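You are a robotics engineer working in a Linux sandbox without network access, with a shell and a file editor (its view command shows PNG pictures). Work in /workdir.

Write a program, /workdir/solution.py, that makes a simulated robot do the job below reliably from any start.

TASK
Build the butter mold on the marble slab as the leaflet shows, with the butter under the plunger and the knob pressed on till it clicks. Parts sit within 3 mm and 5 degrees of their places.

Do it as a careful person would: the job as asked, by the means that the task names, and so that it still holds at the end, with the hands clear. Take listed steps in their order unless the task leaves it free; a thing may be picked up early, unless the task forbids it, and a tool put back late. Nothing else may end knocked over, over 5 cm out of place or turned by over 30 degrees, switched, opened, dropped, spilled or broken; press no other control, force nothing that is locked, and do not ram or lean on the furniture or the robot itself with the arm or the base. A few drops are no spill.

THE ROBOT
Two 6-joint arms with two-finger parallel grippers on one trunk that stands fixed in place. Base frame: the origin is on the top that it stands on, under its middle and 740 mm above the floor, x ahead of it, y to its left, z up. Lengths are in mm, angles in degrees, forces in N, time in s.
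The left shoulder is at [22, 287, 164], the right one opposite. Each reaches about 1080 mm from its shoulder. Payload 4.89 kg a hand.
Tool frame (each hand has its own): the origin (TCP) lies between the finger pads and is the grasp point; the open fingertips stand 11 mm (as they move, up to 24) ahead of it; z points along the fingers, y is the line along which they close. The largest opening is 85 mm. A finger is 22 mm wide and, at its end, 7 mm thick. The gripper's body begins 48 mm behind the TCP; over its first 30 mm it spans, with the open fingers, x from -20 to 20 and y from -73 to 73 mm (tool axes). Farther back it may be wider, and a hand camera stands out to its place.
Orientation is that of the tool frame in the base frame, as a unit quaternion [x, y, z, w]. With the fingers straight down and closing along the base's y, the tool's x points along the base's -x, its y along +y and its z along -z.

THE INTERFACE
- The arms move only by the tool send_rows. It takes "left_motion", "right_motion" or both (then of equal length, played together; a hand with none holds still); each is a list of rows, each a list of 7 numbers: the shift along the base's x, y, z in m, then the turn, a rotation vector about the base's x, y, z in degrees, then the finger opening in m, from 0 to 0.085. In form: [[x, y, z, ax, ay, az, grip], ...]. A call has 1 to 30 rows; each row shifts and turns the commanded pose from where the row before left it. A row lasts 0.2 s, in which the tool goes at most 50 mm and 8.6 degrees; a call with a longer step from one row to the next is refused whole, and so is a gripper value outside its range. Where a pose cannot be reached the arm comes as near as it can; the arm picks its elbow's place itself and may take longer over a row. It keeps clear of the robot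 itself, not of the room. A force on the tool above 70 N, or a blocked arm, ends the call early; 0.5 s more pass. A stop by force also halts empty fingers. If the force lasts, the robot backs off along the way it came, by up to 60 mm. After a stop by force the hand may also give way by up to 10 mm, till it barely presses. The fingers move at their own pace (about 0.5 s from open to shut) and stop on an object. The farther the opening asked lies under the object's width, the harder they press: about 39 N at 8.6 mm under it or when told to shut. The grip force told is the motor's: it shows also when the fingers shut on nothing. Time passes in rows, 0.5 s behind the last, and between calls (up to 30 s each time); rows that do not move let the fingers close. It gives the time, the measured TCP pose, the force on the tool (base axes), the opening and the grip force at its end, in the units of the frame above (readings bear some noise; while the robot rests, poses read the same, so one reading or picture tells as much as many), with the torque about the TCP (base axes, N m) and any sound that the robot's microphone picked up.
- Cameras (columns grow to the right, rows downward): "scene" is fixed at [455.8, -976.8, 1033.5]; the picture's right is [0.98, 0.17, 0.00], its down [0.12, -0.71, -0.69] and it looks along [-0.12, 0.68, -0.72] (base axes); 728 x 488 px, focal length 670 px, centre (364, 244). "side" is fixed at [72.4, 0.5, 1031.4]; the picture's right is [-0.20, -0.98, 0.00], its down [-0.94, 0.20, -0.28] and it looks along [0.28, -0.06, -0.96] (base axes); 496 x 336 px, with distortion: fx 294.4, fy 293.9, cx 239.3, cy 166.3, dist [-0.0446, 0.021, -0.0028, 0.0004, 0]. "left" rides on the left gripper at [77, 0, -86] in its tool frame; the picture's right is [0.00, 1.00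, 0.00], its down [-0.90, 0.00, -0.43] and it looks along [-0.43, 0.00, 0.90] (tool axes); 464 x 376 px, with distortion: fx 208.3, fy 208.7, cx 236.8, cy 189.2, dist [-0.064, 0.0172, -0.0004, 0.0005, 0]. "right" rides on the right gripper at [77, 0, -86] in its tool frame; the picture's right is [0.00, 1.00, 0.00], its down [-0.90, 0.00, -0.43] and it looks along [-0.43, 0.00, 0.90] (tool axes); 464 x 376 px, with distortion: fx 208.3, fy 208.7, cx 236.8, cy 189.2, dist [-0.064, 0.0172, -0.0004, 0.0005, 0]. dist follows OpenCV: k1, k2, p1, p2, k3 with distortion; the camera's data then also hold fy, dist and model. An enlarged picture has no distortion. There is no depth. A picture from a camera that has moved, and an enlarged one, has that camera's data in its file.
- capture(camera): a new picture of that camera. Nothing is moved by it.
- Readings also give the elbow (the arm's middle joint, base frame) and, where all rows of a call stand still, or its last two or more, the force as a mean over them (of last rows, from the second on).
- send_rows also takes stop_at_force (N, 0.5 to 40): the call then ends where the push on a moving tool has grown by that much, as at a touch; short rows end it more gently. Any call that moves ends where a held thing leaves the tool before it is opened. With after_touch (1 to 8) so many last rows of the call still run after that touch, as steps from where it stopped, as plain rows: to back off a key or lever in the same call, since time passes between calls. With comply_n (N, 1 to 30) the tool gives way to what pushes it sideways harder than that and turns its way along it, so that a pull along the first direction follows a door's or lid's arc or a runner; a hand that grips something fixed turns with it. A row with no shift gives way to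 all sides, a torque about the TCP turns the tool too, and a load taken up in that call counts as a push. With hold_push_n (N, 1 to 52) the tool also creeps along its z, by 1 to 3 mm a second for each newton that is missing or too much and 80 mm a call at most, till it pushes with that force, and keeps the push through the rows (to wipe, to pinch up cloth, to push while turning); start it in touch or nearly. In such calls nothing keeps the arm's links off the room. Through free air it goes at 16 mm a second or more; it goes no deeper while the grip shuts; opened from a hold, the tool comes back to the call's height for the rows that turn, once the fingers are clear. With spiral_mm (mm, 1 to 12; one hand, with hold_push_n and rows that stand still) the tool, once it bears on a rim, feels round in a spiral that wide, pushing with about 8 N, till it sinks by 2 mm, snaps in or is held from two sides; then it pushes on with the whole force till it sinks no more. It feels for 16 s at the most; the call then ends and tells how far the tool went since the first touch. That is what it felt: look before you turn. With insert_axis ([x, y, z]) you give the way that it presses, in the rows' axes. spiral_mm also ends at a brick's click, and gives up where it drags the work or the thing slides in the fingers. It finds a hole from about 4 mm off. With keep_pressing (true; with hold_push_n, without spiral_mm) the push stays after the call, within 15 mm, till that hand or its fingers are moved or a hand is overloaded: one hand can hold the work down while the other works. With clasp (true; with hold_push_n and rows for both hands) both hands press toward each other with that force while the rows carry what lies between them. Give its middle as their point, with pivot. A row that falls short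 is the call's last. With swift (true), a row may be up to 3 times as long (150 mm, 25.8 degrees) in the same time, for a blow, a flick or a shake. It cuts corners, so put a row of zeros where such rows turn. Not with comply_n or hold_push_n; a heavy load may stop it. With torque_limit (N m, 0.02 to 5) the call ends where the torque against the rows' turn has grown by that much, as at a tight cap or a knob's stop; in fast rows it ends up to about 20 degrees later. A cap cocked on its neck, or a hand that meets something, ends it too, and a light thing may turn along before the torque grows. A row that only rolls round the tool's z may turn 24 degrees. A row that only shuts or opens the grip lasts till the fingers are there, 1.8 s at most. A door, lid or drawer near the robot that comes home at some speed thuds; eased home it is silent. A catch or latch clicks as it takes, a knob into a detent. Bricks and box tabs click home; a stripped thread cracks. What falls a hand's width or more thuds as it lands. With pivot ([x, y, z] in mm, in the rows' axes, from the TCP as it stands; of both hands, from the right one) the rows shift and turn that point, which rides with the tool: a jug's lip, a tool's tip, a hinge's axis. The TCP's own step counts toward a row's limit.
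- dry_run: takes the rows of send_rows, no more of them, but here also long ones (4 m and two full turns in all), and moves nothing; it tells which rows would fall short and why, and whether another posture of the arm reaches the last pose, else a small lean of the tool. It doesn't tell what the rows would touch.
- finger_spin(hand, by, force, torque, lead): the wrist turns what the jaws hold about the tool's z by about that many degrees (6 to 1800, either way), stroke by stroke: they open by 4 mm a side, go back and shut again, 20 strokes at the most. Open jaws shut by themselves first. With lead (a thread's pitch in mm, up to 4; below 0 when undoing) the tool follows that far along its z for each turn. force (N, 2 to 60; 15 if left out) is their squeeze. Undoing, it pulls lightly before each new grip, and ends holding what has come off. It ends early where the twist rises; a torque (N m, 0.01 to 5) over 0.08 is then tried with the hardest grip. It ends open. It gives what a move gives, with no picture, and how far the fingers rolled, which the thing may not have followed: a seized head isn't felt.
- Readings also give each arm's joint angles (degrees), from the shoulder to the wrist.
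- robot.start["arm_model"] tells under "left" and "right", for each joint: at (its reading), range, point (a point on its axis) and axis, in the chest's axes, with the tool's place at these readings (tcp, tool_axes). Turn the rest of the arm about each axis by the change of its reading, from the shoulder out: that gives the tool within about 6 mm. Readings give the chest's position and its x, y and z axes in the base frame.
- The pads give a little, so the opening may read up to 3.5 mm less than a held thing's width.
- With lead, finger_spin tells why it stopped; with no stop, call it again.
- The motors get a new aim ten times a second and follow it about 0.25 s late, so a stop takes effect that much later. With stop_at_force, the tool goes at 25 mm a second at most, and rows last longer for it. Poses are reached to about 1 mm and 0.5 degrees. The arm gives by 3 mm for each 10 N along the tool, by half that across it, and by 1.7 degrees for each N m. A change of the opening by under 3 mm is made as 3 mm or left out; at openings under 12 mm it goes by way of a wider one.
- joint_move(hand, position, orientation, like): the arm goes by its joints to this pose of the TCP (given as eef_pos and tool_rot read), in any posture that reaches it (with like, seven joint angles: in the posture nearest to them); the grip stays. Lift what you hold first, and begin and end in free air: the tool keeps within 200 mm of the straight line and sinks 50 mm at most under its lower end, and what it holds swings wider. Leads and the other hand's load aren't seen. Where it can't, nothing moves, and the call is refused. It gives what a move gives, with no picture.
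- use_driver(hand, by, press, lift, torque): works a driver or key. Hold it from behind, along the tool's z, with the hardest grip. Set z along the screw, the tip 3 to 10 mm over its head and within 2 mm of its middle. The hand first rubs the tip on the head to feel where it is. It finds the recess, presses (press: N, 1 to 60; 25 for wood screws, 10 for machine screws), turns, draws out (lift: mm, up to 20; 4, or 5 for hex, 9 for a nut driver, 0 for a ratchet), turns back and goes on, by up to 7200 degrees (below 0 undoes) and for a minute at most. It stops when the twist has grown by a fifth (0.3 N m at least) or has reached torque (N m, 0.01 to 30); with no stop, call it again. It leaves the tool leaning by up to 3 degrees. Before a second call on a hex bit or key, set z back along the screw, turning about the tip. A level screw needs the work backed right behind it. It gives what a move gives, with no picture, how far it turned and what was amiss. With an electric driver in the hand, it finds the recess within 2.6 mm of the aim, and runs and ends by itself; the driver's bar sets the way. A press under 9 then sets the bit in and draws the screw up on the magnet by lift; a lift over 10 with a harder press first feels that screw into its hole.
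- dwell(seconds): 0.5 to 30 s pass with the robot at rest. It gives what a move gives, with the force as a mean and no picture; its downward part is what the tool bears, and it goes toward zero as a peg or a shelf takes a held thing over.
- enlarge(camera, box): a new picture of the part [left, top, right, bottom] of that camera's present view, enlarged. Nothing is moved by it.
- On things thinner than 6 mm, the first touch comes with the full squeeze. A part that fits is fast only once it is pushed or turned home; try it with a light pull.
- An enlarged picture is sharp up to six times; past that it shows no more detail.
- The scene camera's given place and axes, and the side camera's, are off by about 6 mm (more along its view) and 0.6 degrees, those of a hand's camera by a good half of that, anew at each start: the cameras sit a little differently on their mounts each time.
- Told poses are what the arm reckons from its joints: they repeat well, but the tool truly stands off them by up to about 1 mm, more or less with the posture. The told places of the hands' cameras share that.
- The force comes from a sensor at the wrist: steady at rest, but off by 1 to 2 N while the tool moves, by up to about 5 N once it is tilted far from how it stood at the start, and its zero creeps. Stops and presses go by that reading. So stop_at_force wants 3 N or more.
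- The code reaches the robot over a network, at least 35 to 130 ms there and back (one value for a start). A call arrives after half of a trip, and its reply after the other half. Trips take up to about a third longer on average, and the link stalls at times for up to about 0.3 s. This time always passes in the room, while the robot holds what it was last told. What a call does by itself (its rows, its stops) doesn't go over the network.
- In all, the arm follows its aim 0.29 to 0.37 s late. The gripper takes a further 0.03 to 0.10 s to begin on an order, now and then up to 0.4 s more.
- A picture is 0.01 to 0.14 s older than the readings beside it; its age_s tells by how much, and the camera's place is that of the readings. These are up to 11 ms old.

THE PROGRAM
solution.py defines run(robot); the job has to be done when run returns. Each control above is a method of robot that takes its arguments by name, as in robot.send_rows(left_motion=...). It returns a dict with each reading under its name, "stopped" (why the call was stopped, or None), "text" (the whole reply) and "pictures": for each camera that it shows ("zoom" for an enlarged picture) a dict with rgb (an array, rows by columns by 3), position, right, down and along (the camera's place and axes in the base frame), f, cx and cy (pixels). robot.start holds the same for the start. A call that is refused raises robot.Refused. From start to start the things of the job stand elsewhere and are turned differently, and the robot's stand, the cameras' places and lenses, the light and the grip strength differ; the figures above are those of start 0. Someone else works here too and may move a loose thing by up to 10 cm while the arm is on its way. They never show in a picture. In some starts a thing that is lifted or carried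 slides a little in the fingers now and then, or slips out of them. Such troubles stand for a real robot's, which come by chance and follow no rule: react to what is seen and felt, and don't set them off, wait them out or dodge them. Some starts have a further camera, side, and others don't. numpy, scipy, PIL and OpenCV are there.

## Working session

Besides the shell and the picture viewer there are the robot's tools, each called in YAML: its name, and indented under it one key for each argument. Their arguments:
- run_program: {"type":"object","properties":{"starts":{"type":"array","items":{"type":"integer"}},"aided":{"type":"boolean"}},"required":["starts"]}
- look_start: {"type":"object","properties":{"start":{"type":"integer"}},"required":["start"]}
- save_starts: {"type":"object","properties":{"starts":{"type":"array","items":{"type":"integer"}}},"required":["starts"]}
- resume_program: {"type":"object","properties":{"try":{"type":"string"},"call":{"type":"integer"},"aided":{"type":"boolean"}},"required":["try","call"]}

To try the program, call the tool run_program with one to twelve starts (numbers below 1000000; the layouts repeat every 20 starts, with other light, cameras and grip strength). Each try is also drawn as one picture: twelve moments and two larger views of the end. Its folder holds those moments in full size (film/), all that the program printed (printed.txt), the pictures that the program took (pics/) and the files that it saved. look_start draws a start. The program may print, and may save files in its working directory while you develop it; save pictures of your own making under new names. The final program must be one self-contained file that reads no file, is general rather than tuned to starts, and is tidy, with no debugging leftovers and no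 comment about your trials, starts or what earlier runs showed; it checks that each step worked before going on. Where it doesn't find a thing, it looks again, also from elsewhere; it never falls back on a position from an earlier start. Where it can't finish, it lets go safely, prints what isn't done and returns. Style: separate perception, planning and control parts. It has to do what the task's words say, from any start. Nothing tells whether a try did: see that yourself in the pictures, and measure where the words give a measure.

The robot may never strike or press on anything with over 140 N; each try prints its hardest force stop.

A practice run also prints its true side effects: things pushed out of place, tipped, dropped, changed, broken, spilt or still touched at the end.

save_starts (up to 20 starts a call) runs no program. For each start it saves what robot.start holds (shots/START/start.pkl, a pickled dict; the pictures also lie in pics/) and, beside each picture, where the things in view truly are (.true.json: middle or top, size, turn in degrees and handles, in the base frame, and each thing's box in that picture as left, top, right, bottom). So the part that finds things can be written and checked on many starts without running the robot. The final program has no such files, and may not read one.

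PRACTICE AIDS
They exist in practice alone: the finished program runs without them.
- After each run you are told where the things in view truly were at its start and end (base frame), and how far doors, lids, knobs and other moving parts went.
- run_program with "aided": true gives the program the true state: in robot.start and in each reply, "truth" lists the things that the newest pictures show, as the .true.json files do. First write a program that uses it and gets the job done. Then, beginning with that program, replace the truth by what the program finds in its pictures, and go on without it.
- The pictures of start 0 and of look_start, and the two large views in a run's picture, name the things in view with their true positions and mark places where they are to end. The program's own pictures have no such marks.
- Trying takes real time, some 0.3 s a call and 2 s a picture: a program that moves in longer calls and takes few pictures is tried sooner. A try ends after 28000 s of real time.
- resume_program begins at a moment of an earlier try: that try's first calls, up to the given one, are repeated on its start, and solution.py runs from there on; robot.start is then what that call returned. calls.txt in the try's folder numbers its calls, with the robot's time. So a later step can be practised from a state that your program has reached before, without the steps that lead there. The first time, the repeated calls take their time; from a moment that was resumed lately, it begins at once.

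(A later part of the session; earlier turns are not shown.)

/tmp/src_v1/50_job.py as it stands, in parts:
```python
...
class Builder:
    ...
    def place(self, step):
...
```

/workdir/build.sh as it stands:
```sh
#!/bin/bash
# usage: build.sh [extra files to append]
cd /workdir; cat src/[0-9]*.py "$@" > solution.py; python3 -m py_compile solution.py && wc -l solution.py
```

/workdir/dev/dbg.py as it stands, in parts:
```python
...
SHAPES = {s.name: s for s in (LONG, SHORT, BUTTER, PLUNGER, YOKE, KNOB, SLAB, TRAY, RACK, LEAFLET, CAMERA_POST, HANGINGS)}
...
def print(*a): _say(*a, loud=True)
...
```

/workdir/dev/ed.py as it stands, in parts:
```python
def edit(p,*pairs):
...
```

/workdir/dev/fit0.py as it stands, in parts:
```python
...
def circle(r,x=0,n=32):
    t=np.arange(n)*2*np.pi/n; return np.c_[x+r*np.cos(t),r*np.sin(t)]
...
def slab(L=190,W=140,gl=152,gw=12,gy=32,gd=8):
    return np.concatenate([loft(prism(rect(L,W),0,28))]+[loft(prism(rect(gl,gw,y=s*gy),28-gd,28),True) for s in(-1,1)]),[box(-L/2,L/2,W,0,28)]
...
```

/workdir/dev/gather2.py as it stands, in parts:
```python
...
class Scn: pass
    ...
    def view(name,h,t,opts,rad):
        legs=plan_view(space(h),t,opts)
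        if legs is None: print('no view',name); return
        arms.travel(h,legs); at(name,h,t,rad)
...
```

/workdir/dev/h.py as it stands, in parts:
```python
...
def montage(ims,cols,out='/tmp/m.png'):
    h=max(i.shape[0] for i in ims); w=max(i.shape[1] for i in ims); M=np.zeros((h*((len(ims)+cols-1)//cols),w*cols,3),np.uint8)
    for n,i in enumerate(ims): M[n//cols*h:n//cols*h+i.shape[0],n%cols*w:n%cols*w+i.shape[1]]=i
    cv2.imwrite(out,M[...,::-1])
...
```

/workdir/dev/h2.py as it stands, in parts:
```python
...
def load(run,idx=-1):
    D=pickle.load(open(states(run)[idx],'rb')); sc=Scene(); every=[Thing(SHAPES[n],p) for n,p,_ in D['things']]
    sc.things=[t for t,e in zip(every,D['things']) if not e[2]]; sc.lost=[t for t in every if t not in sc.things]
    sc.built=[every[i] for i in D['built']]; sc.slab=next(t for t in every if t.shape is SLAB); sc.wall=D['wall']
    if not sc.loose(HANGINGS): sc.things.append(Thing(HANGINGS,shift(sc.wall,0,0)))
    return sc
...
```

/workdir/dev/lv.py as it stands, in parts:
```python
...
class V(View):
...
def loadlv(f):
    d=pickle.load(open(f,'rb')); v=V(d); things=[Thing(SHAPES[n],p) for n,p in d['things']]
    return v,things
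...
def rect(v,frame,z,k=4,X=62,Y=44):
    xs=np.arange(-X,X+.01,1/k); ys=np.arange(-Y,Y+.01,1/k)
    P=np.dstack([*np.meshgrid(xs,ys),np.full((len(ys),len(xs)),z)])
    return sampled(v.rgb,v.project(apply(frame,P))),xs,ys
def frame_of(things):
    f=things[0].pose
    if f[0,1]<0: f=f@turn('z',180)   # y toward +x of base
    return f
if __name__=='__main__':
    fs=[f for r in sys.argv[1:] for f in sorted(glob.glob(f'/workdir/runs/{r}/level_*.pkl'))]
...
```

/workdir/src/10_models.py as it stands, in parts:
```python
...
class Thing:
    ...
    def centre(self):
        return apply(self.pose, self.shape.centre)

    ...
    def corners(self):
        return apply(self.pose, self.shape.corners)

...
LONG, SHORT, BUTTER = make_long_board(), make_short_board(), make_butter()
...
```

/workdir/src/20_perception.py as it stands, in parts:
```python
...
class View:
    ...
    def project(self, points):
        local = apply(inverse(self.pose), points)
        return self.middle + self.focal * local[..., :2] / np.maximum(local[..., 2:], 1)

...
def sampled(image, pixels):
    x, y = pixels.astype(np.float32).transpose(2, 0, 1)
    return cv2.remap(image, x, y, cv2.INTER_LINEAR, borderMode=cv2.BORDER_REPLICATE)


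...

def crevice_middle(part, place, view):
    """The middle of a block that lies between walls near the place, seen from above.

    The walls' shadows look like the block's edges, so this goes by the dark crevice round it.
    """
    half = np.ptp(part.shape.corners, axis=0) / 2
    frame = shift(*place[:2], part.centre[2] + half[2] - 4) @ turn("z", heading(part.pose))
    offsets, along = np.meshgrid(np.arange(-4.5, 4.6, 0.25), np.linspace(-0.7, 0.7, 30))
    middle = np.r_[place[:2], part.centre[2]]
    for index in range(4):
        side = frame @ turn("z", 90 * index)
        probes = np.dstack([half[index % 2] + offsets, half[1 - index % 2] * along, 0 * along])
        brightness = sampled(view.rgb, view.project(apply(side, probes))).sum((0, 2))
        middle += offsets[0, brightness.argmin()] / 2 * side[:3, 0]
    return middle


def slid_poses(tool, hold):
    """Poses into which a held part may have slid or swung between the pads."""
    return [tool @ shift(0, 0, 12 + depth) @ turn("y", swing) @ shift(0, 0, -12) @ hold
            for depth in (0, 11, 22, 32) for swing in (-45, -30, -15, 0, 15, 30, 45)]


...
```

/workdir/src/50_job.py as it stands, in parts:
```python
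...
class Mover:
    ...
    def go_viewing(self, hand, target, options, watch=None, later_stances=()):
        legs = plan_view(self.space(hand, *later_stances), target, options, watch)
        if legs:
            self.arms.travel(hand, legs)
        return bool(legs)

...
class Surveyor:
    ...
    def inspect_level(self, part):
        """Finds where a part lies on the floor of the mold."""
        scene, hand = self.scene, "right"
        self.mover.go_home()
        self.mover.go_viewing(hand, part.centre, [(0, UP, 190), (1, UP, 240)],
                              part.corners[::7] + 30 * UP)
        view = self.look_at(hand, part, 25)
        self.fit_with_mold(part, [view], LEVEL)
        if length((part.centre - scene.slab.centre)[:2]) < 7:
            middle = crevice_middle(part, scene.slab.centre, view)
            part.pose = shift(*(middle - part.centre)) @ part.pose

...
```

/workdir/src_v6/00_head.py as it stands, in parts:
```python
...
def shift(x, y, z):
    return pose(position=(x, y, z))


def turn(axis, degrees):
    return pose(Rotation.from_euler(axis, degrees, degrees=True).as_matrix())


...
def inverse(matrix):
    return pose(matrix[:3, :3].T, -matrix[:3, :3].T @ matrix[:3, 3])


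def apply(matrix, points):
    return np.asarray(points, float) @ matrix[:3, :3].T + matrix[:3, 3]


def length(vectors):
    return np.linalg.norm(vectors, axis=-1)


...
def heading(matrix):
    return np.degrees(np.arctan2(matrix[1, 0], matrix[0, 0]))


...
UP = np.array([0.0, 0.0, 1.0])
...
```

View /tmp/m.png

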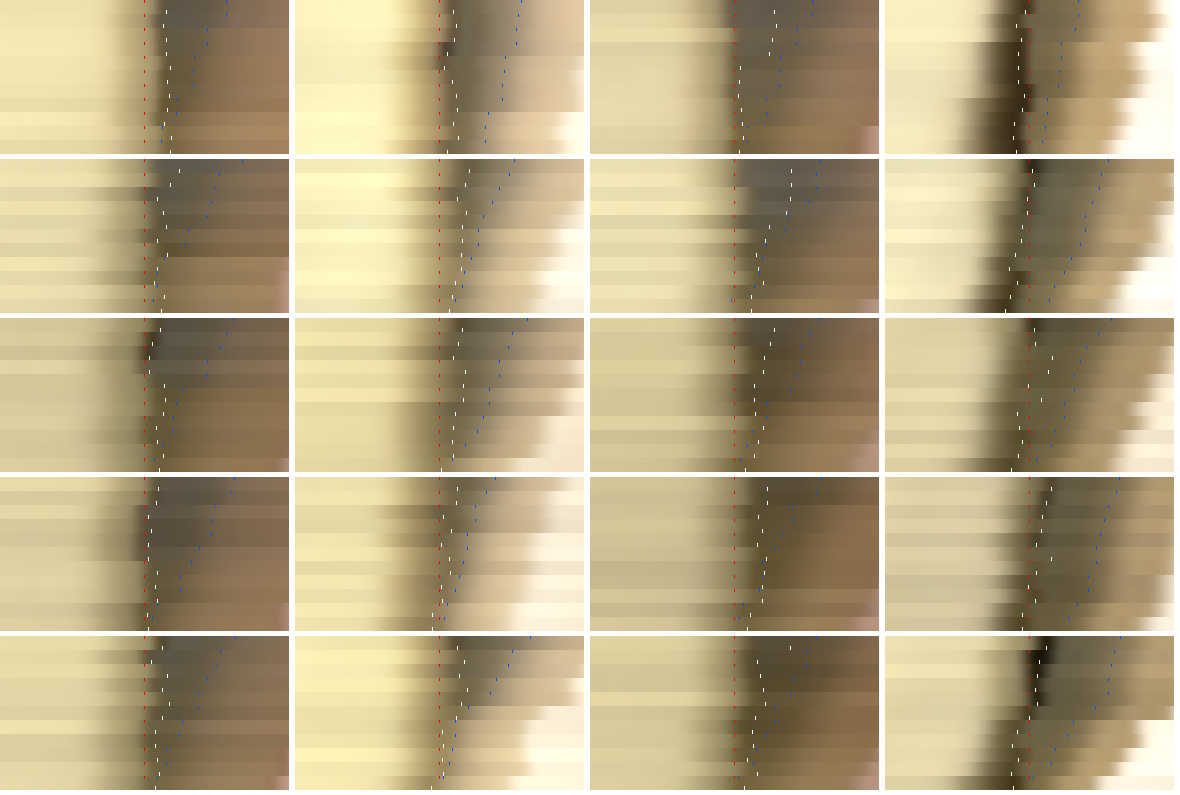

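```bash
cd /workdir/dev && cat > lv7.py <<'EOF'
from lv import *
S=pickle.load(open('lvS.pkl','rb'))
offs=np.arange(-8,5.01,.1)
for s in S:
    s['v']=V(s['v']); s['th']=[Thing(SHAPES[n],p) for n,p in s['th']]
    yaw=(heading(inverse(s['fr'])@s['th'][-1].pose)+90)%180-90; s['p']=[]; s['yawfit']=yaw
    for index in range(4):
        side=s['fr']@shift(0,0,54)@turn('z',yaw+90*index); half=(42,24)
        O,A=np.meshgrid(offs,np.linspace(-.7,.7,30))
        s['p'].append(sampled(s['v'].rgb,s['v'].project(apply(side,np.dstack([half[index%2]+O,half[1-index%2]*A,0*A])))).mean(0))
true=np.array([s['true'] for s in S]); runs=np.array([s['run'] for s in S])
def report(name,edge):
    E=np.array([[edge(p) for p in s['p']] for s in S]); est=np.c_[E[:,0]-E[:,2],E[:,1]-E[:,3]]/2
    show(name,est)
def show(name,est):
    out=name.ljust(22)
    for a in range(2):
        A=np.c_[true[:,a],runs[:,None]==np.unique(runs)]; c=np.linalg.lstsq(A,est[:,a],rcond=None)[0]
        out+=f' | gain {c[0]:.2f} bias {np.array2string(c[1:],precision=1,floatmode="fixed")} res {(A@c-est[:,a]).std():.2f} rms {np.sqrt(((est-true)[:,a]**2).mean()):.2f}'
    print(out,f' max {length(est-true).max():.2f}')
def foot(f,chan=lambda p:p.sum(1)):
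    def edge(p):
        b=chan(p); k=np.where(offs>-4.5,b,1e9).argmin(); top=b[:max(k-20,1)].max()
        return offs[np.flatnonzero(b[:k+1]>=b[k]+f*(top-b[k]))[-1]]
    return edge
if __name__=='__main__':
    show('edge fit',np.array([apply(inverse(s['fr']),s['th'][-1].centre)[:2] for s in S]))
    report('darkest',lambda p:offs[np.where(abs(offs)<4.6,p.sum(1),1e9).argmin()])
    for f in (.03,.06,.1,.15,.2,.3,.5): report(f'foot {f}',foot(f))
    for f in (.1,.2,.3,.5): report(f'logfoot {f}',foot(f,lambda p:np.log(p.sum(1)+5)))
    for f in (.05,.1,.2,.3): report(f'yellow foot {f}',foot(f,lambda p:p[:,1]-p[:,2]))
    for e in (.01,.5,1,2): report(f'grad^-{e}',lambda p:offs[np.gradient((p.sum(1)+10)**-e).argmax()])
    print('yaw err',np.std([s['yawfit']-s['yaw'] for s in S]))
EOF
OMP_NUM_THREADS=1 python3 lv7.py
```

```text
edge fit               | gain 0.80 bias [ 0.2 -0.5 -0.3 -0.6 -0.3] res 0.34 rms 0.61 | gain 0.65 bias [0.4 1.0 0.3 0.4 0.7] res 0.27 rms 0.80  max 2.12
darkest                | gain 0.79 bias [ 0.1 -0.5 -0.3 -0.6 -0.3] res 0.33 rms 0.60 | gain 0.66 bias [0.4 1.0 0.4 0.4 0.7] res 0.28 rms 0.80  max 1.98
foot 0.03              | gain 0.94 bias [ 0.5 -0.1 -0.2 -0.5 -0.1] res 0.27 rms 0.44 | gain 0.63 bias [0.5 1.0 0.6 0.4 0.7] res 0.25 rms 0.86  max 1.71
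foot 0.06              | gain 0.94 bias [ 0.5 -0.1 -0.1 -0.4 -0.1] res 0.27 rms 0.43 | gain 0.61 bias [0.6 1.0 0.6 0.4 0.7] res 0.24 rms 0.89  max 1.71
foot 0.1               | gain 0.94 bias [ 0.5 -0.1 -0.1 -0.4 -0.1] res 0.27 rms 0.43 | gain 0.59 bias [0.6 1.1 0.5 0.4 0.7] res 0.23 rms 0.92  max 1.80
foot 0.15              | gain 0.94 bias [ 0.5 -0.1 -0.1 -0.4 -0.1] res 0.27 rms 0.42 | gain 0.58 bias [0.7 1.0 0.5 0.3 0.7] res 0.21 rms 0.93  max 1.75
foot 0.2               | gain 0.93 bias [ 0.5 -0.1 -0.1 -0.4 -0.1] res 0.27 rms 0.42 | gain 0.58 bias [0.7 1.0 0.5 0.3 0.6] res 0.20 rms 0.93  max 1.80
foot 0.3               | gain 0.90 bias [ 0.5 -0.1 -0.1 -0.4 -0.1] res 0.27 rms 0.43 | gain 0.57 bias [0.6 1.0 0.4 0.2 0.5] res 0.18 rms 0.90  max 1.79
foot 0.5               | gain 0.88 bias [ 0.4 -0.3 -0.3 -0.5 -0.2] res 0.27 rms 0.48 | gain 0.63 bias [0.5 0.8 0.3 0.0 0.5] res 0.19 rms 0.77  max 1.63
logfoot 0.1            | gain 0.93 bias [ 0.5 -0.1 -0.2 -0.5 -0.1] res 0.27 rms 0.44 | gain 0.61 bias [0.4 1.0 0.5 0.4 0.6] res 0.25 rms 0.83  max 1.61
logfoot 0.2            | gain 0.93 bias [ 0.6 -0.1 -0.1 -0.4 -0.1] res 0.28 rms 0.44 | gain 0.58 bias [0.4 0.9 0.5 0.3 0.6] res 0.25 rms 0.86  max 1.66
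logfoot 0.3            | gain 0.92 bias [ 0.5 -0.1 -0.1 -0.4 -0.1] res 0.27 rms 0.43 | gain 0.56 bias [0.5 0.9 0.4 0.3 0.5] res 0.23 rms 0.87  max 1.66
logfoot 0.5            | gain 0.87 bias [ 0.5 -0.1 -0.1 -0.4 -0.1] res 0.27 rms 0.46 | gain 0.53 bias [0.4 0.8 0.3 0.1 0.4] res 0.19 rms 0.85  max 1.68
yellow foot 0.05       | gain 0.91 bias [ 0.5 -0.1 -0.1 -0.4 -0.1] res 0.26 rms 0.43 | gain 0.63 bias [0.5 1.1 0.6 0.3 0.7] res 0.23 rms 0.88  max 1.79
yellow foot 0.1        | gain 0.91 bias [ 0.5 -0.1 -0.1 -0.4 -0.1] res 0.27 rms 0.42 | gain 0.60 bias [0.5 1.1 0.6 0.3 0.7] res 0.22 rms 0.90  max 1.85
yellow foot 0.2        | gain 0.89 bias [ 0.5 -0.1 -0.1 -0.3 -0.0] res 0.26 rms 0.42 | gain 0.58 bias [0.6 1.1 0.6 0.3 0.7] res 0.21 rms 0.94  max 1.84
yellow foot 0.3        | gain 0.88 bias [ 0.5 -0.1 -0.0 -0.3 -0.0] res 0.26 rms 0.42 | gain 0.55 bias [0.7 1.1 0.5 0.3 0.7] res 0.19 rms 0.96  max 1.89
grad^-0.01             | gain 0.95 bias [ 0.6 -0.1 -0.1 -0.4 -0.1] res 0.28 rms 0.43 | gain 0.47 bias [0.7 1.1 0.3 0.4 0.8] res 0.34 rms 1.08  max 2.00
grad^-0.5              | gain 0.95 bias [ 0.6 -0.1 -0.1 -0.4 -0.1] res 0.28 rms 0.43 | gain 0.56 bias [0.6 1.0 0.6 0.4 0.6] res 0.35 rms 0.96  max 1.79
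grad^-1                | gain 0.94 bias [ 0.6 -0.1 -0.1 -0.4 -0.1] res 0.28 rms 0.44 | gain 0.61 bias [0.4 1.0 0.6 0.3 0.6] res 0.33 rms 0.87  max 1.66
grad^-2                | gain 0.94 bias [ 0.6 -0.1 -0.2 -0.4 -0.1] res 0.28 rms 0.44 | gain 0.62 bias [0.3 0.9 0.6 0.3 0.6] res 0.31 rms 0.83  max 1.61
yaw err 0.8513714581732463
```

```bash
cd /workdir/dev && cat > lv8.py <<'EOF'
from lv7 import *
def sides(name,edge):
    E=np.array([[edge(p) for p in s['p']] for s in S]); D=np.c_[true,-true]; out=name.ljust(14)
    for i in range(4):
        c=np.polyfit(D[:,i],E[:,i],1); far=D[:,i]<-.5
        out+=f' | g {c[0]:.2f} b {c[1]:5.2f} far {(E-D)[far,i].mean():5.2f}±{(E-D)[far,i].std():.2f}'
    print(out); return E
for f in (.03,.1,.2,.3,.5):
    E=sides(f'foot {f}',foot(f))
def chroma(f):
    def edge(p):
        c=np.log((p[:,1]+3)/(p[:,2]+3)); g=np.gradient(c); return offs[np.where(abs(offs)<4.6,g,9).argmin()]
    return edge
sides('chroma',chroma(0))
for f in (.03,.1,.2,.3):
    E=np.array([[foot(f)(p) for p in s['p']] for s in S])
    for e0 in (0,-.3,-.6):
        est=np.c_[[np.where(E[:,a]<E[:,a+2],np.minimum(E[:,a]-e0,0),-np.minimum(E[:,a+2]-e0,0)) for a in range(2)]].T
        show(f'min {f} {e0}',est)
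EOF
OMP_NUM_THREADS=1 python3 lv8.py
```

```text
foot 0.03      | g 0.97 b  0.54 far  0.53±0.40 | g 0.73 b  0.43 far  0.74±0.35 | g 0.91 b  0.70 far  0.83±0.45 | g 0.53 b -0.83 far -0.08±0.51
foot 0.1       | g 0.96 b  0.25 far  0.26±0.41 | g 0.71 b  0.01 far  0.35±0.31 | g 0.93 b  0.33 far  0.44±0.43 | g 0.45 b -1.30 far -0.42±0.56
foot 0.2       | g 0.95 b -0.04 far -0.01±0.41 | g 0.68 b -0.45 far -0.06±0.31 | g 0.92 b -0.00 far  0.11±0.39 | g 0.41 b -1.69 far -0.76±0.58
foot 0.3       | g 0.91 b -0.37 far -0.29±0.43 | g 0.67 b -0.91 far -0.49±0.34 | g 0.90 b -0.33 far -0.20±0.38 | g 0.39 b -2.01 far -1.07±0.59
foot 0.5       | g 0.88 b -1.56 far -1.44±0.48 | g 0.74 b -1.73 far -1.39±0.31 | g 0.88 b -1.19 far -1.03±0.38 | g 0.45 b -2.60 far -1.77±0.49
chroma         | g 1.07 b  0.97 far  0.82±0.41 | g 0.90 b  1.22 far  1.15±0.74 | g 1.06 b  1.19 far  1.13±0.56 | g 0.79 b  0.15 far  0.43±0.45
min 0.03 0             | gain 0.62 bias [ 0.3 -0.1 -0.3 -0.4 -0.1] res 0.28 rms 0.72 | gain 0.69 bias [0.3 1.1 0.5 0.4 0.7] res 0.41 rms 0.85  max 2.09
min 0.03 -0.3          | gain 0.48 bias [ 0.3 -0.1 -0.3 -0.4 -0.1] res 0.28 rms 0.90 | gain 0.58 bias [0.3 0.9 0.4 0.2 0.5] res 0.29 rms 0.81  max 2.06
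min 0.03 -0.6          | gain 0.34 bias [ 0.2 -0.0 -0.3 -0.3 -0.1] res 0.29 rms 1.10 | gain 0.46 bias [0.3 0.7 0.3 0.1 0.4] res 0.23 rms 0.90  max 2.48
min 0.1 0              | gain 0.79 bias [ 0.5 -0.1 -0.2 -0.4 -0.1] res 0.28 rms 0.52 | gain 0.80 bias [0.6 1.6 0.7 0.7 0.6] res 0.63 rms 1.13  max 2.55
min 0.1 -0.3           | gain 0.64 bias [ 0.4 -0.0 -0.3 -0.4 -0.1] res 0.29 rms 0.69 | gain 0.69 bias [0.5 1.3 0.6 0.5 0.6] res 0.47 rms 0.97  max 2.25
min 0.1 -0.6           | gain 0.50 bias [ 0.3 -0.0 -0.2 -0.3 -0.1] res 0.29 rms 0.87 | gain 0.58 bias [0.5 1.0 0.4 0.3 0.5] res 0.33 rms 0.89  max 2.11
min 0.2 0              | gain 0.95 bias [ 0.5 -0.1 -0.1 -0.4 -0.1] res 0.27 rms 0.42 | gain 0.92 bias [1.0 1.9 0.9 0.9 0.7] res 0.84 rms 1.43  max 3.07
min 0.2 -0.3           | gain 0.79 bias [ 0.4 -0.0 -0.2 -0.4 -0.1] res 0.27 rms 0.50 | gain 0.81 bias [0.9 1.6 0.8 0.7 0.6] res 0.68 rms 1.22  max 2.75
min 0.2 -0.6           | gain 0.64 bias [ 0.3 -0.0 -0.2 -0.4 -0.1] res 0.28 rms 0.68 | gain 0.70 bias [0.8 1.4 0.6 0.5 0.5] res 0.52 rms 1.04  max 2.45
min 0.3 0              | gain 1.11 bias [ 0.6 -0.1 -0.1 -0.4 -0.0] res 0.35 rms 0.52 | gain 1.20 bias [1.1 1.9 1.1 0.5 0.6] res 1.03 rms 1.56  max 3.10
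min 0.3 -0.3           | gain 0.95 bias [ 0.5 -0.1 -0.1 -0.4 -0.1] res 0.28 rms 0.42 | gain 1.06 bias [0.9 1.6 0.9 0.5 0.5] res 0.86 rms 1.32  max 2.82
min 0.3 -0.6           | gain 0.79 bias [ 0.4 -0.0 -0.1 -0.4 -0.1] res 0.28 rms 0.50 | gain 0.92 bias [0.8 1.4 0.8 0.4 0.4] res 0.69 rms 1.11  max 2.58
```

```bash
cd /workdir/dev && cat > lv9.py <<'EOF'
from lv7 import *
for r in np.unique(runs):
    ss=[s for s in S if s['run']==r]
    W=np.array([[apply(inverse(s['fr']),t.centre) for t in s['th'][1:5]] for s in ss])
    top=np.array([[apply(inverse(s['fr'])@t.pose,(0,0,60 if t.shape is LONG else 52)) for t in s['th'][1:5]] for s in ss])
    print(r,'long y',W[:,:2,1].mean(0),'top y',top[:,:2,1].mean(0),'z',top[:,:2,2].mean(0),'short x',W[:,2:,0].mean(0),'top x',top[:,2:,0].mean(0),'slab',ss[0]['th'][0].centre[:2])
ims=[]
for r in np.unique(runs):
    ss=sorted([s for s in S if s['run']==r],key=lambda s:s['true'][1])
    for s in (ss[0],ss[-1]):
        im,xs,ys=rect(s['v'],s['fr'],54,k=4,X=58,Y=42); im=np.clip(255*(im/230).clip(0,1)**.6,0,255).astype(np.uint8).copy()
        rel=shift(*s['true'],0)@turn('z',s['yaw'])
        for sx in(-1,1):
            for t in(-.8,0,.8):
                for q in((sx*42,t*24,0),(t*42,sx*24,0)):
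                    x,y,_=apply(rel,q); cv2.circle(im,(int(round((x+58)*4)),int(round((y+42)*4))),1,(255,0,0),-1)
        cv2.putText(im,f"{r[-4:]} {s['true'].round(1)}",(150,160),0,.5,(0,0,255),1); ims.append(im)
montage(ims[:8],4)
EOF
OMP_NUM_THREADS=1 python3 lv9.py
```

```text
053_start3012 long y [-32.24  32.24] top y [-32.2   32.13] z [79.88 79.76] short x [-49.99  50.75] top x [-49.87  50.72] slab [263.52  77.25]
054_start3803 long y [-32.08  32.47] top y [-32.05  32.19] z [79.72 79.73] short x [-51.    50.12] top x [-50.83  50.05] slab [314.83  25.11]
055_start3315 long y [-32.26  32.41] top y [-32.32  32.28] z [79.72 79.71] short x [-50.01  50.68] top x [-49.86  50.67] slab [266.32 -35.64]
056_start3917 long y [-32.05  32.25] top y [-32.17  32.06] z [79.78 79.91] short x [-50.35  50.54] top x [-50.22  50.51] slab [264.83  73.52]
057_start3719 long y [-32.31  32.26] top y [-32.33  32.13] z [79.82 79.8 ] short x [-50.45  50.65] top x [-50.18  50.45] slab [263.97  77.1 ]
```

View /tmp/m.png

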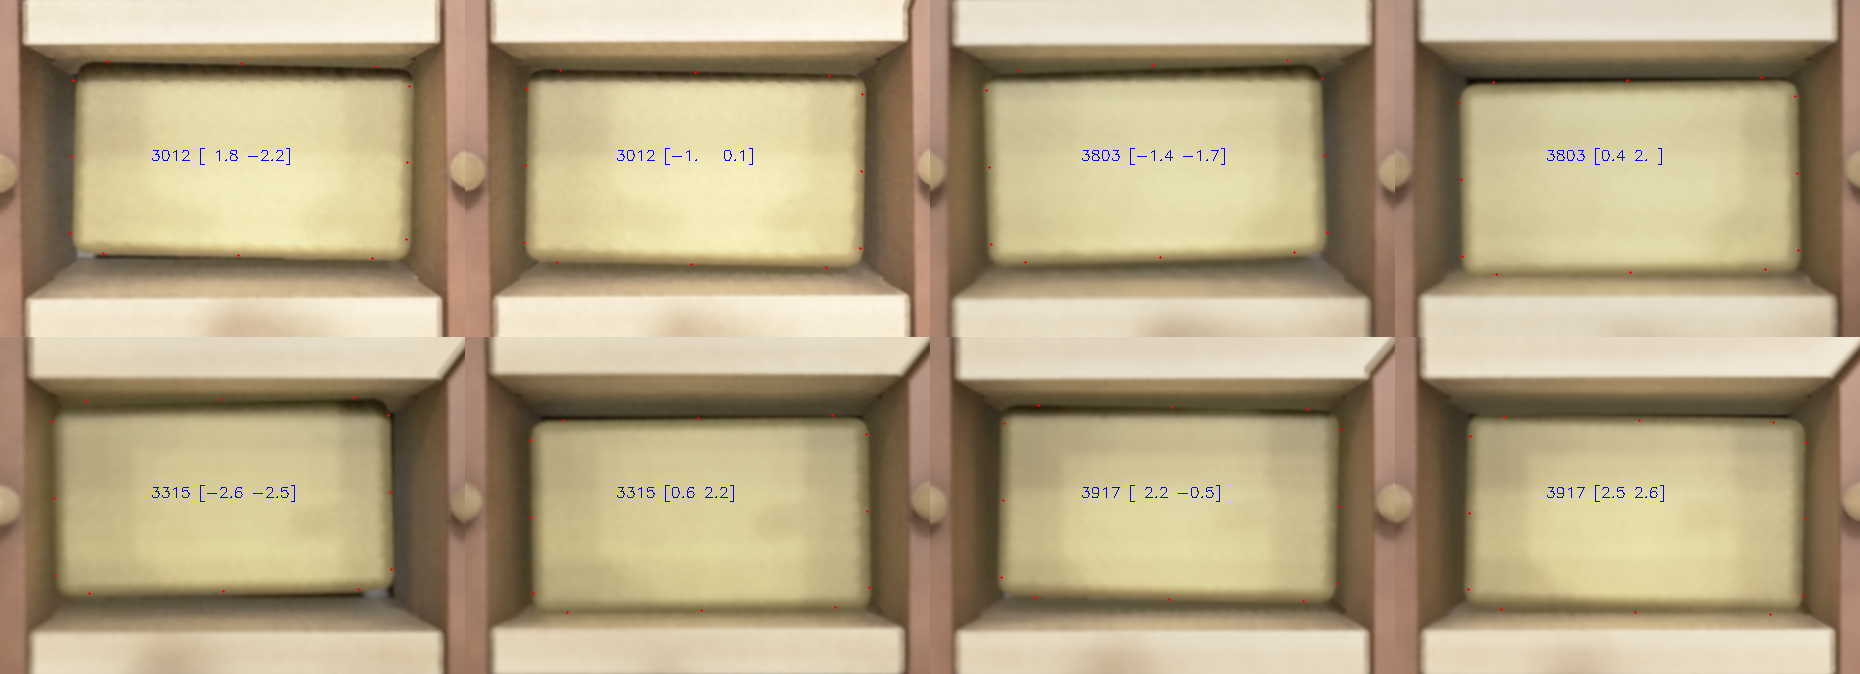

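```bash
cd /workdir/dev && cat > lv10.py <<'EOF'
from lv7 import *
def wall_light(s,index,z=72):
    side=s['fr']@turn('z',90*index); half=(45,27)
    A=np.linspace(-.6,.6,30); P=np.c_[np.full(30,half[index%2]),half[1-index%2]*A,np.full(30,z)][None]
    return sampled(s['v'].rgb,s['v'].project(apply(side,P))).mean()
L=np.array([[wall_light(s,i) for i in range(4)] for s in S])
for r in np.unique(runs): print(r,L[runs==r].mean(0).round(),L[runs==r].std(0).round())
for f in (.05,.1,.15,.2,.3,.5):
    E=np.array([[foot(f)(p) for p in s['p']] for s in S])
    A=np.c_[E[:,1],E[:,3],np.ones(len(E))]; c=np.linalg.lstsq(A,true[:,1],rcond=None)[0]; res=A@c-true[:,1]
    c1=np.polyfit(E[:,1],true[:,1],1); r1=np.polyval(c1,E[:,1])-true[:,1]
    print(f,'both',c,res.std().round(2),'| lit',c1,r1.std().round(2),[r1[runs==r].mean().round(2).item() for r in np.unique(runs)], abs(r1).max().round(2))
# all saved top views: which wall is the brighter one, and by how much
R=[]
for f in sorted(glob.glob('/workdir/runs/0[34]*/level_*.pkl')+glob.glob('/workdir/runs/052*/level_*.pkl')):
    v,th=loadlv(f); s=dict(v=v,fr=frame_of(th)); R.append([wall_light(s,i) for i in range(4)])
R=np.array(R); print(len(R),'ratio long walls',np.percentile(R[:,1]/R[:,3],[0,5,25,50,75,95,100]),'short',np.percentile(R[:,0]/R[:,2],[0,5,25,50,75,95,100]))
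EOF
OMP_NUM_THREADS=1 python3 lv10.py
```

```text
053_start3012 [ 56. 126.  51.  89.] [3. 4. 2. 3.]
054_start3803 [ 50. 117.  49.  83.] [5. 5. 3. 5.]
055_start3315 [44. 97. 50. 70.] [3. 5. 3. 3.]
056_start3917 [ 48. 116.  45.  73.] [3. 8. 4. 4.]
057_start3719 [ 49. 116.  44.  77.] [3. 8. 4. 4.]
0.05 both [ 0.88 -0.5  -0.73] 0.49 | lit [ 1.21 -0.34] 0.5 [-0.13, 0.53, 0.07, -0.47, 0.01] 1.39
0.1 both [1.41 0.26 0.33] 0.5 | lit [1.24 0.  ] 0.5 [-0.03, 0.56, -0.04, -0.52, 0.03] 1.39
0.15 both [1.7  0.69 1.43] 0.5 | lit [1.27 0.3 ] 0.51 [0.09, 0.57, -0.13, -0.6, 0.06] 1.45
0.2 both [1.34 0.1  0.78] 0.52 | lit [1.28 0.59] 0.52 [0.18, 0.58, -0.17, -0.66, 0.08] 1.4
0.3 both [1.34 0.09 1.41] 0.53 | lit [1.29 1.19] 0.53 [0.21, 0.61, -0.19, -0.72, 0.09] 1.32
0.5 both [1.32 0.18 2.77] 0.48 | lit [1.21 2.11] 0.48 [0.08, 0.54, -0.11, -0.66, 0.14] 1.25
116 ratio long walls [0.87 1.12 1.33 1.43 1.51 2.94 5.31] short [0.42 0.85 0.99 1.05 1.09 1.26 1.38]
```

```bash
cd /workdir && PYTHONPATH=dev python3 - <<'EOF'
from ed import edit
edit('src/20_perception.py',
 (('def crevice_middle(', 'def slid_poses('), '''def middle_between_walls(part, place, view):
    """The middle of a block that lies between walls near the place, seen from above.

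    A wall's shadow looks like the block's edge. So of two opposite edges this takes the one at
    the brighter wall, and finds where the block's brightness fades out into the crevice.
    """
    half = np.ptp(part.shape.corners, axis=0) / 2
    frame = shift(*place[:2], part.centre[2] + half[2] - 4) @ turn("z", heading(part.pose))
    offsets = np.linspace(-8, 6, 141)
    across, along = np.meshgrid(offsets, np.linspace(-0.7, 0.7, 30))
    middle = np.r_[place[:2], part.centre[2]]
    for axis in range(2):
        probes = np.dstack([half[axis] + across, half[1 - axis] * along, 0 * along])
        sides = [frame @ turn("z", 90 * axis + flip) for flip in (0, 180)]
        profiles = [sampled(view.rgb, view.project(apply(side, probes))).sum((0, 2))
                    for side in sides]
        side, brightness = max(zip(sides, profiles), key=lambda pair: pair[1][-1])
        fading = brightness[:np.where(abs(offsets) < 4.5, brightness, np.inf).argmin() + 1]
        edge = np.flatnonzero(fading >= fading[-1] + 0.12 * (fading.max() - fading[-1]))[-1]
        middle += offsets[edge] * side[:3, 0]
    return middle


'''))
edit('src/50_job.py',
 ('''        self.mover.go_viewing(hand, part.centre, [(0, UP, 190), (1, UP, 240)],
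                              part.corners[::7] + 30 * UP)
''', '''        overhead = self.mover.go_viewing(hand, part.centre, [(0, UP, 190), (1, UP, 240)],
                                         part.corners[::7] + 30 * UP)
'''),
 ('''        if length((part.centre - scene.slab.centre)[:2]) < 7:
            middle = crevice_middle(part, scene.slab.centre, view)
''', '''        if overhead and length((part.centre - scene.slab.centre)[:2]) < 7:
            middle = middle_between_walls(part, scene.slab.centre, view)
'''))
EOF
cd dev && sed -i 's/crevice_middle/middle_between_walls/' lv5.py && cat > lv11.py <<'EOF'
from lv7 import *
est=np.array([apply(inverse(s['fr']),middle_between_walls(s['th'][-1],s['th'][0].centre,s['v']))[:2] for s in S])
old=np.array([apply(inverse(s['fr']),s['th'][-1].centre)[:2] for s in S])
show('old',old); show('new',est)
for n,e in(('old',old),('new',est)): print(n,'accepted truths',np.sort(length(true[length(e)<1.3])).round(1))
EOF
OMP_NUM_THREADS=1 python3 lv11.py; OMP_NUM_THREADS=1 python3 lv5.py '04[6-9]*' '05[02]*'
```

```text
old                    | gain 0.80 bias [ 0.2 -0.5 -0.3 -0.6 -0.3] res 0.34 rms 0.61 | gain 0.65 bias [0.4 1.0 0.3 0.4 0.7] res 0.27 rms 0.80  max 2.12
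new                    | gain 0.99 bias [ 0.7  0.1 -0.1 -0.3  0.1] res 0.31 rms 0.47 | gain 0.71 bias [-0.1  0.4 -0.2 -0.4  0.0] res 0.27 rms 0.59  max 1.77
old accepted truths [0.  1.  1.  1.  1.  1.  1.  1.  1.4 1.4 1.4 1.4 2.  2.2 2.2]
new accepted truths [0.  1.  1.  1.  1.  1.  1.  1.  1.4 1.4 1.4 1.4 1.4 1.4 2. ]
```

View /tmp/m.png

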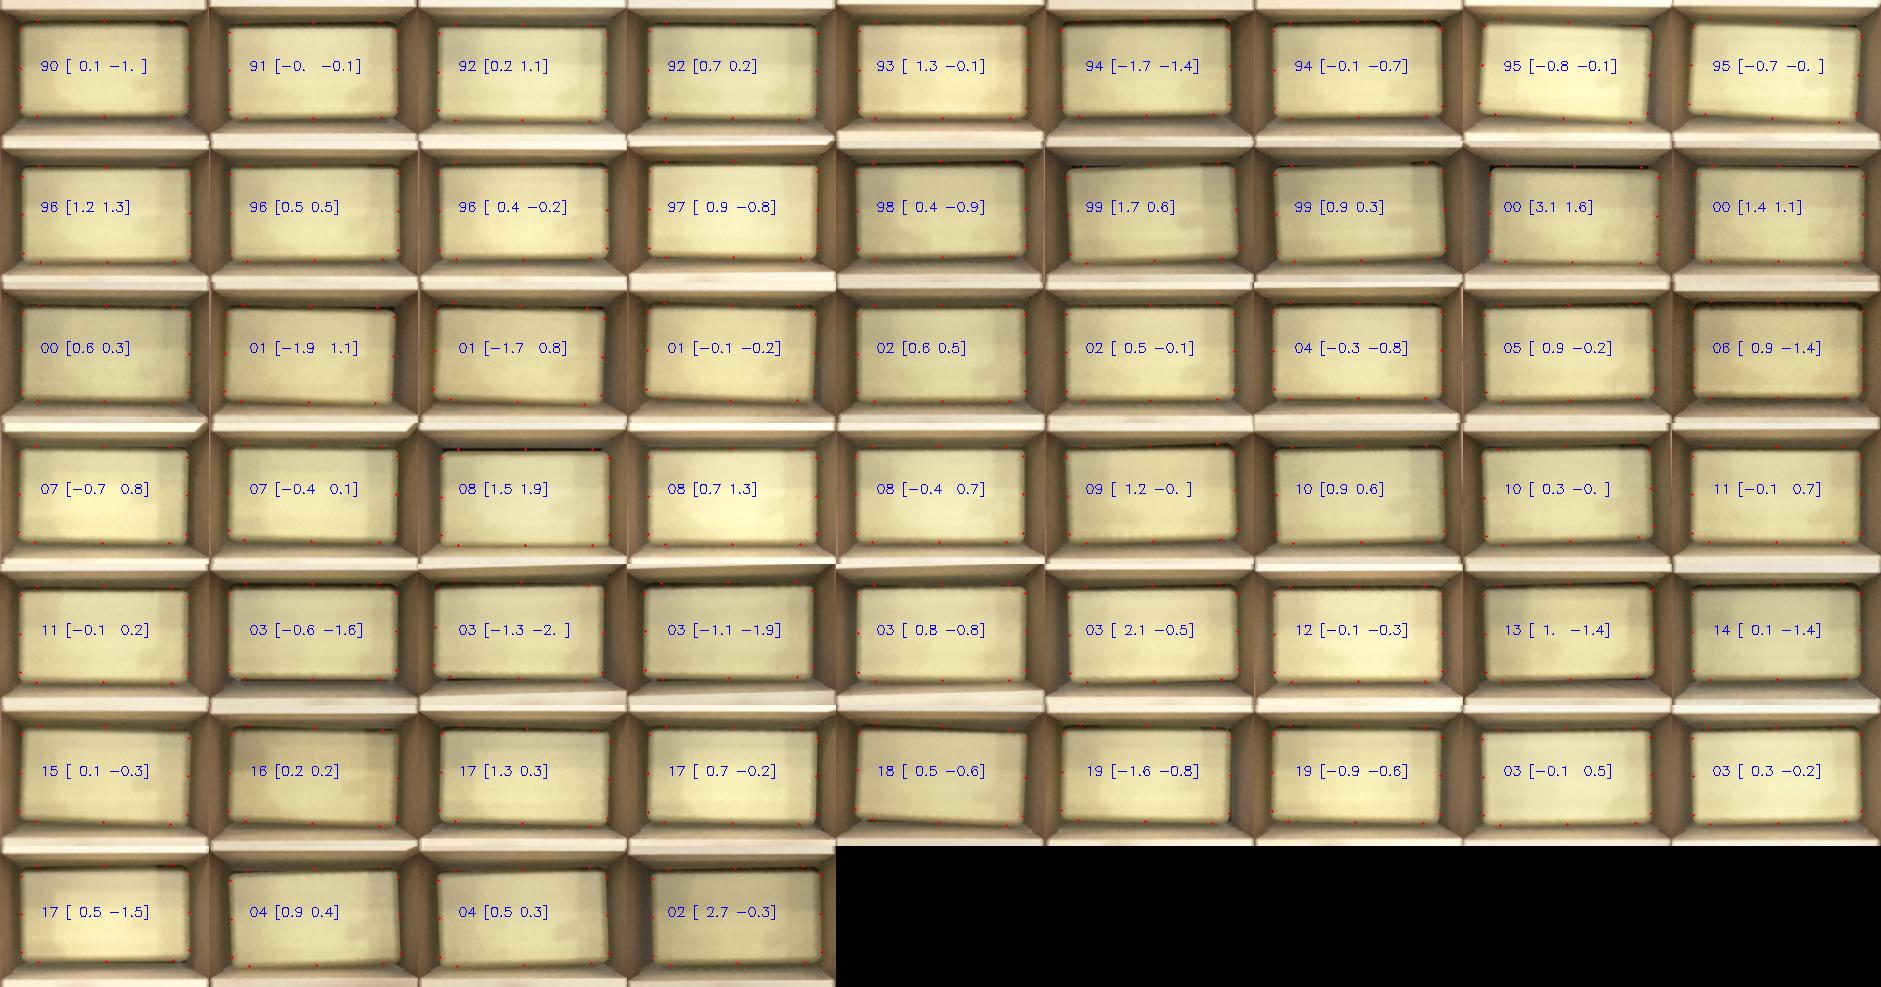

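```bash
cd /workdir && rm -rf src_v7 && cp -r src src_v7 && ./build.sh dev/dbg.py
```

```text
2452 solution.py
```

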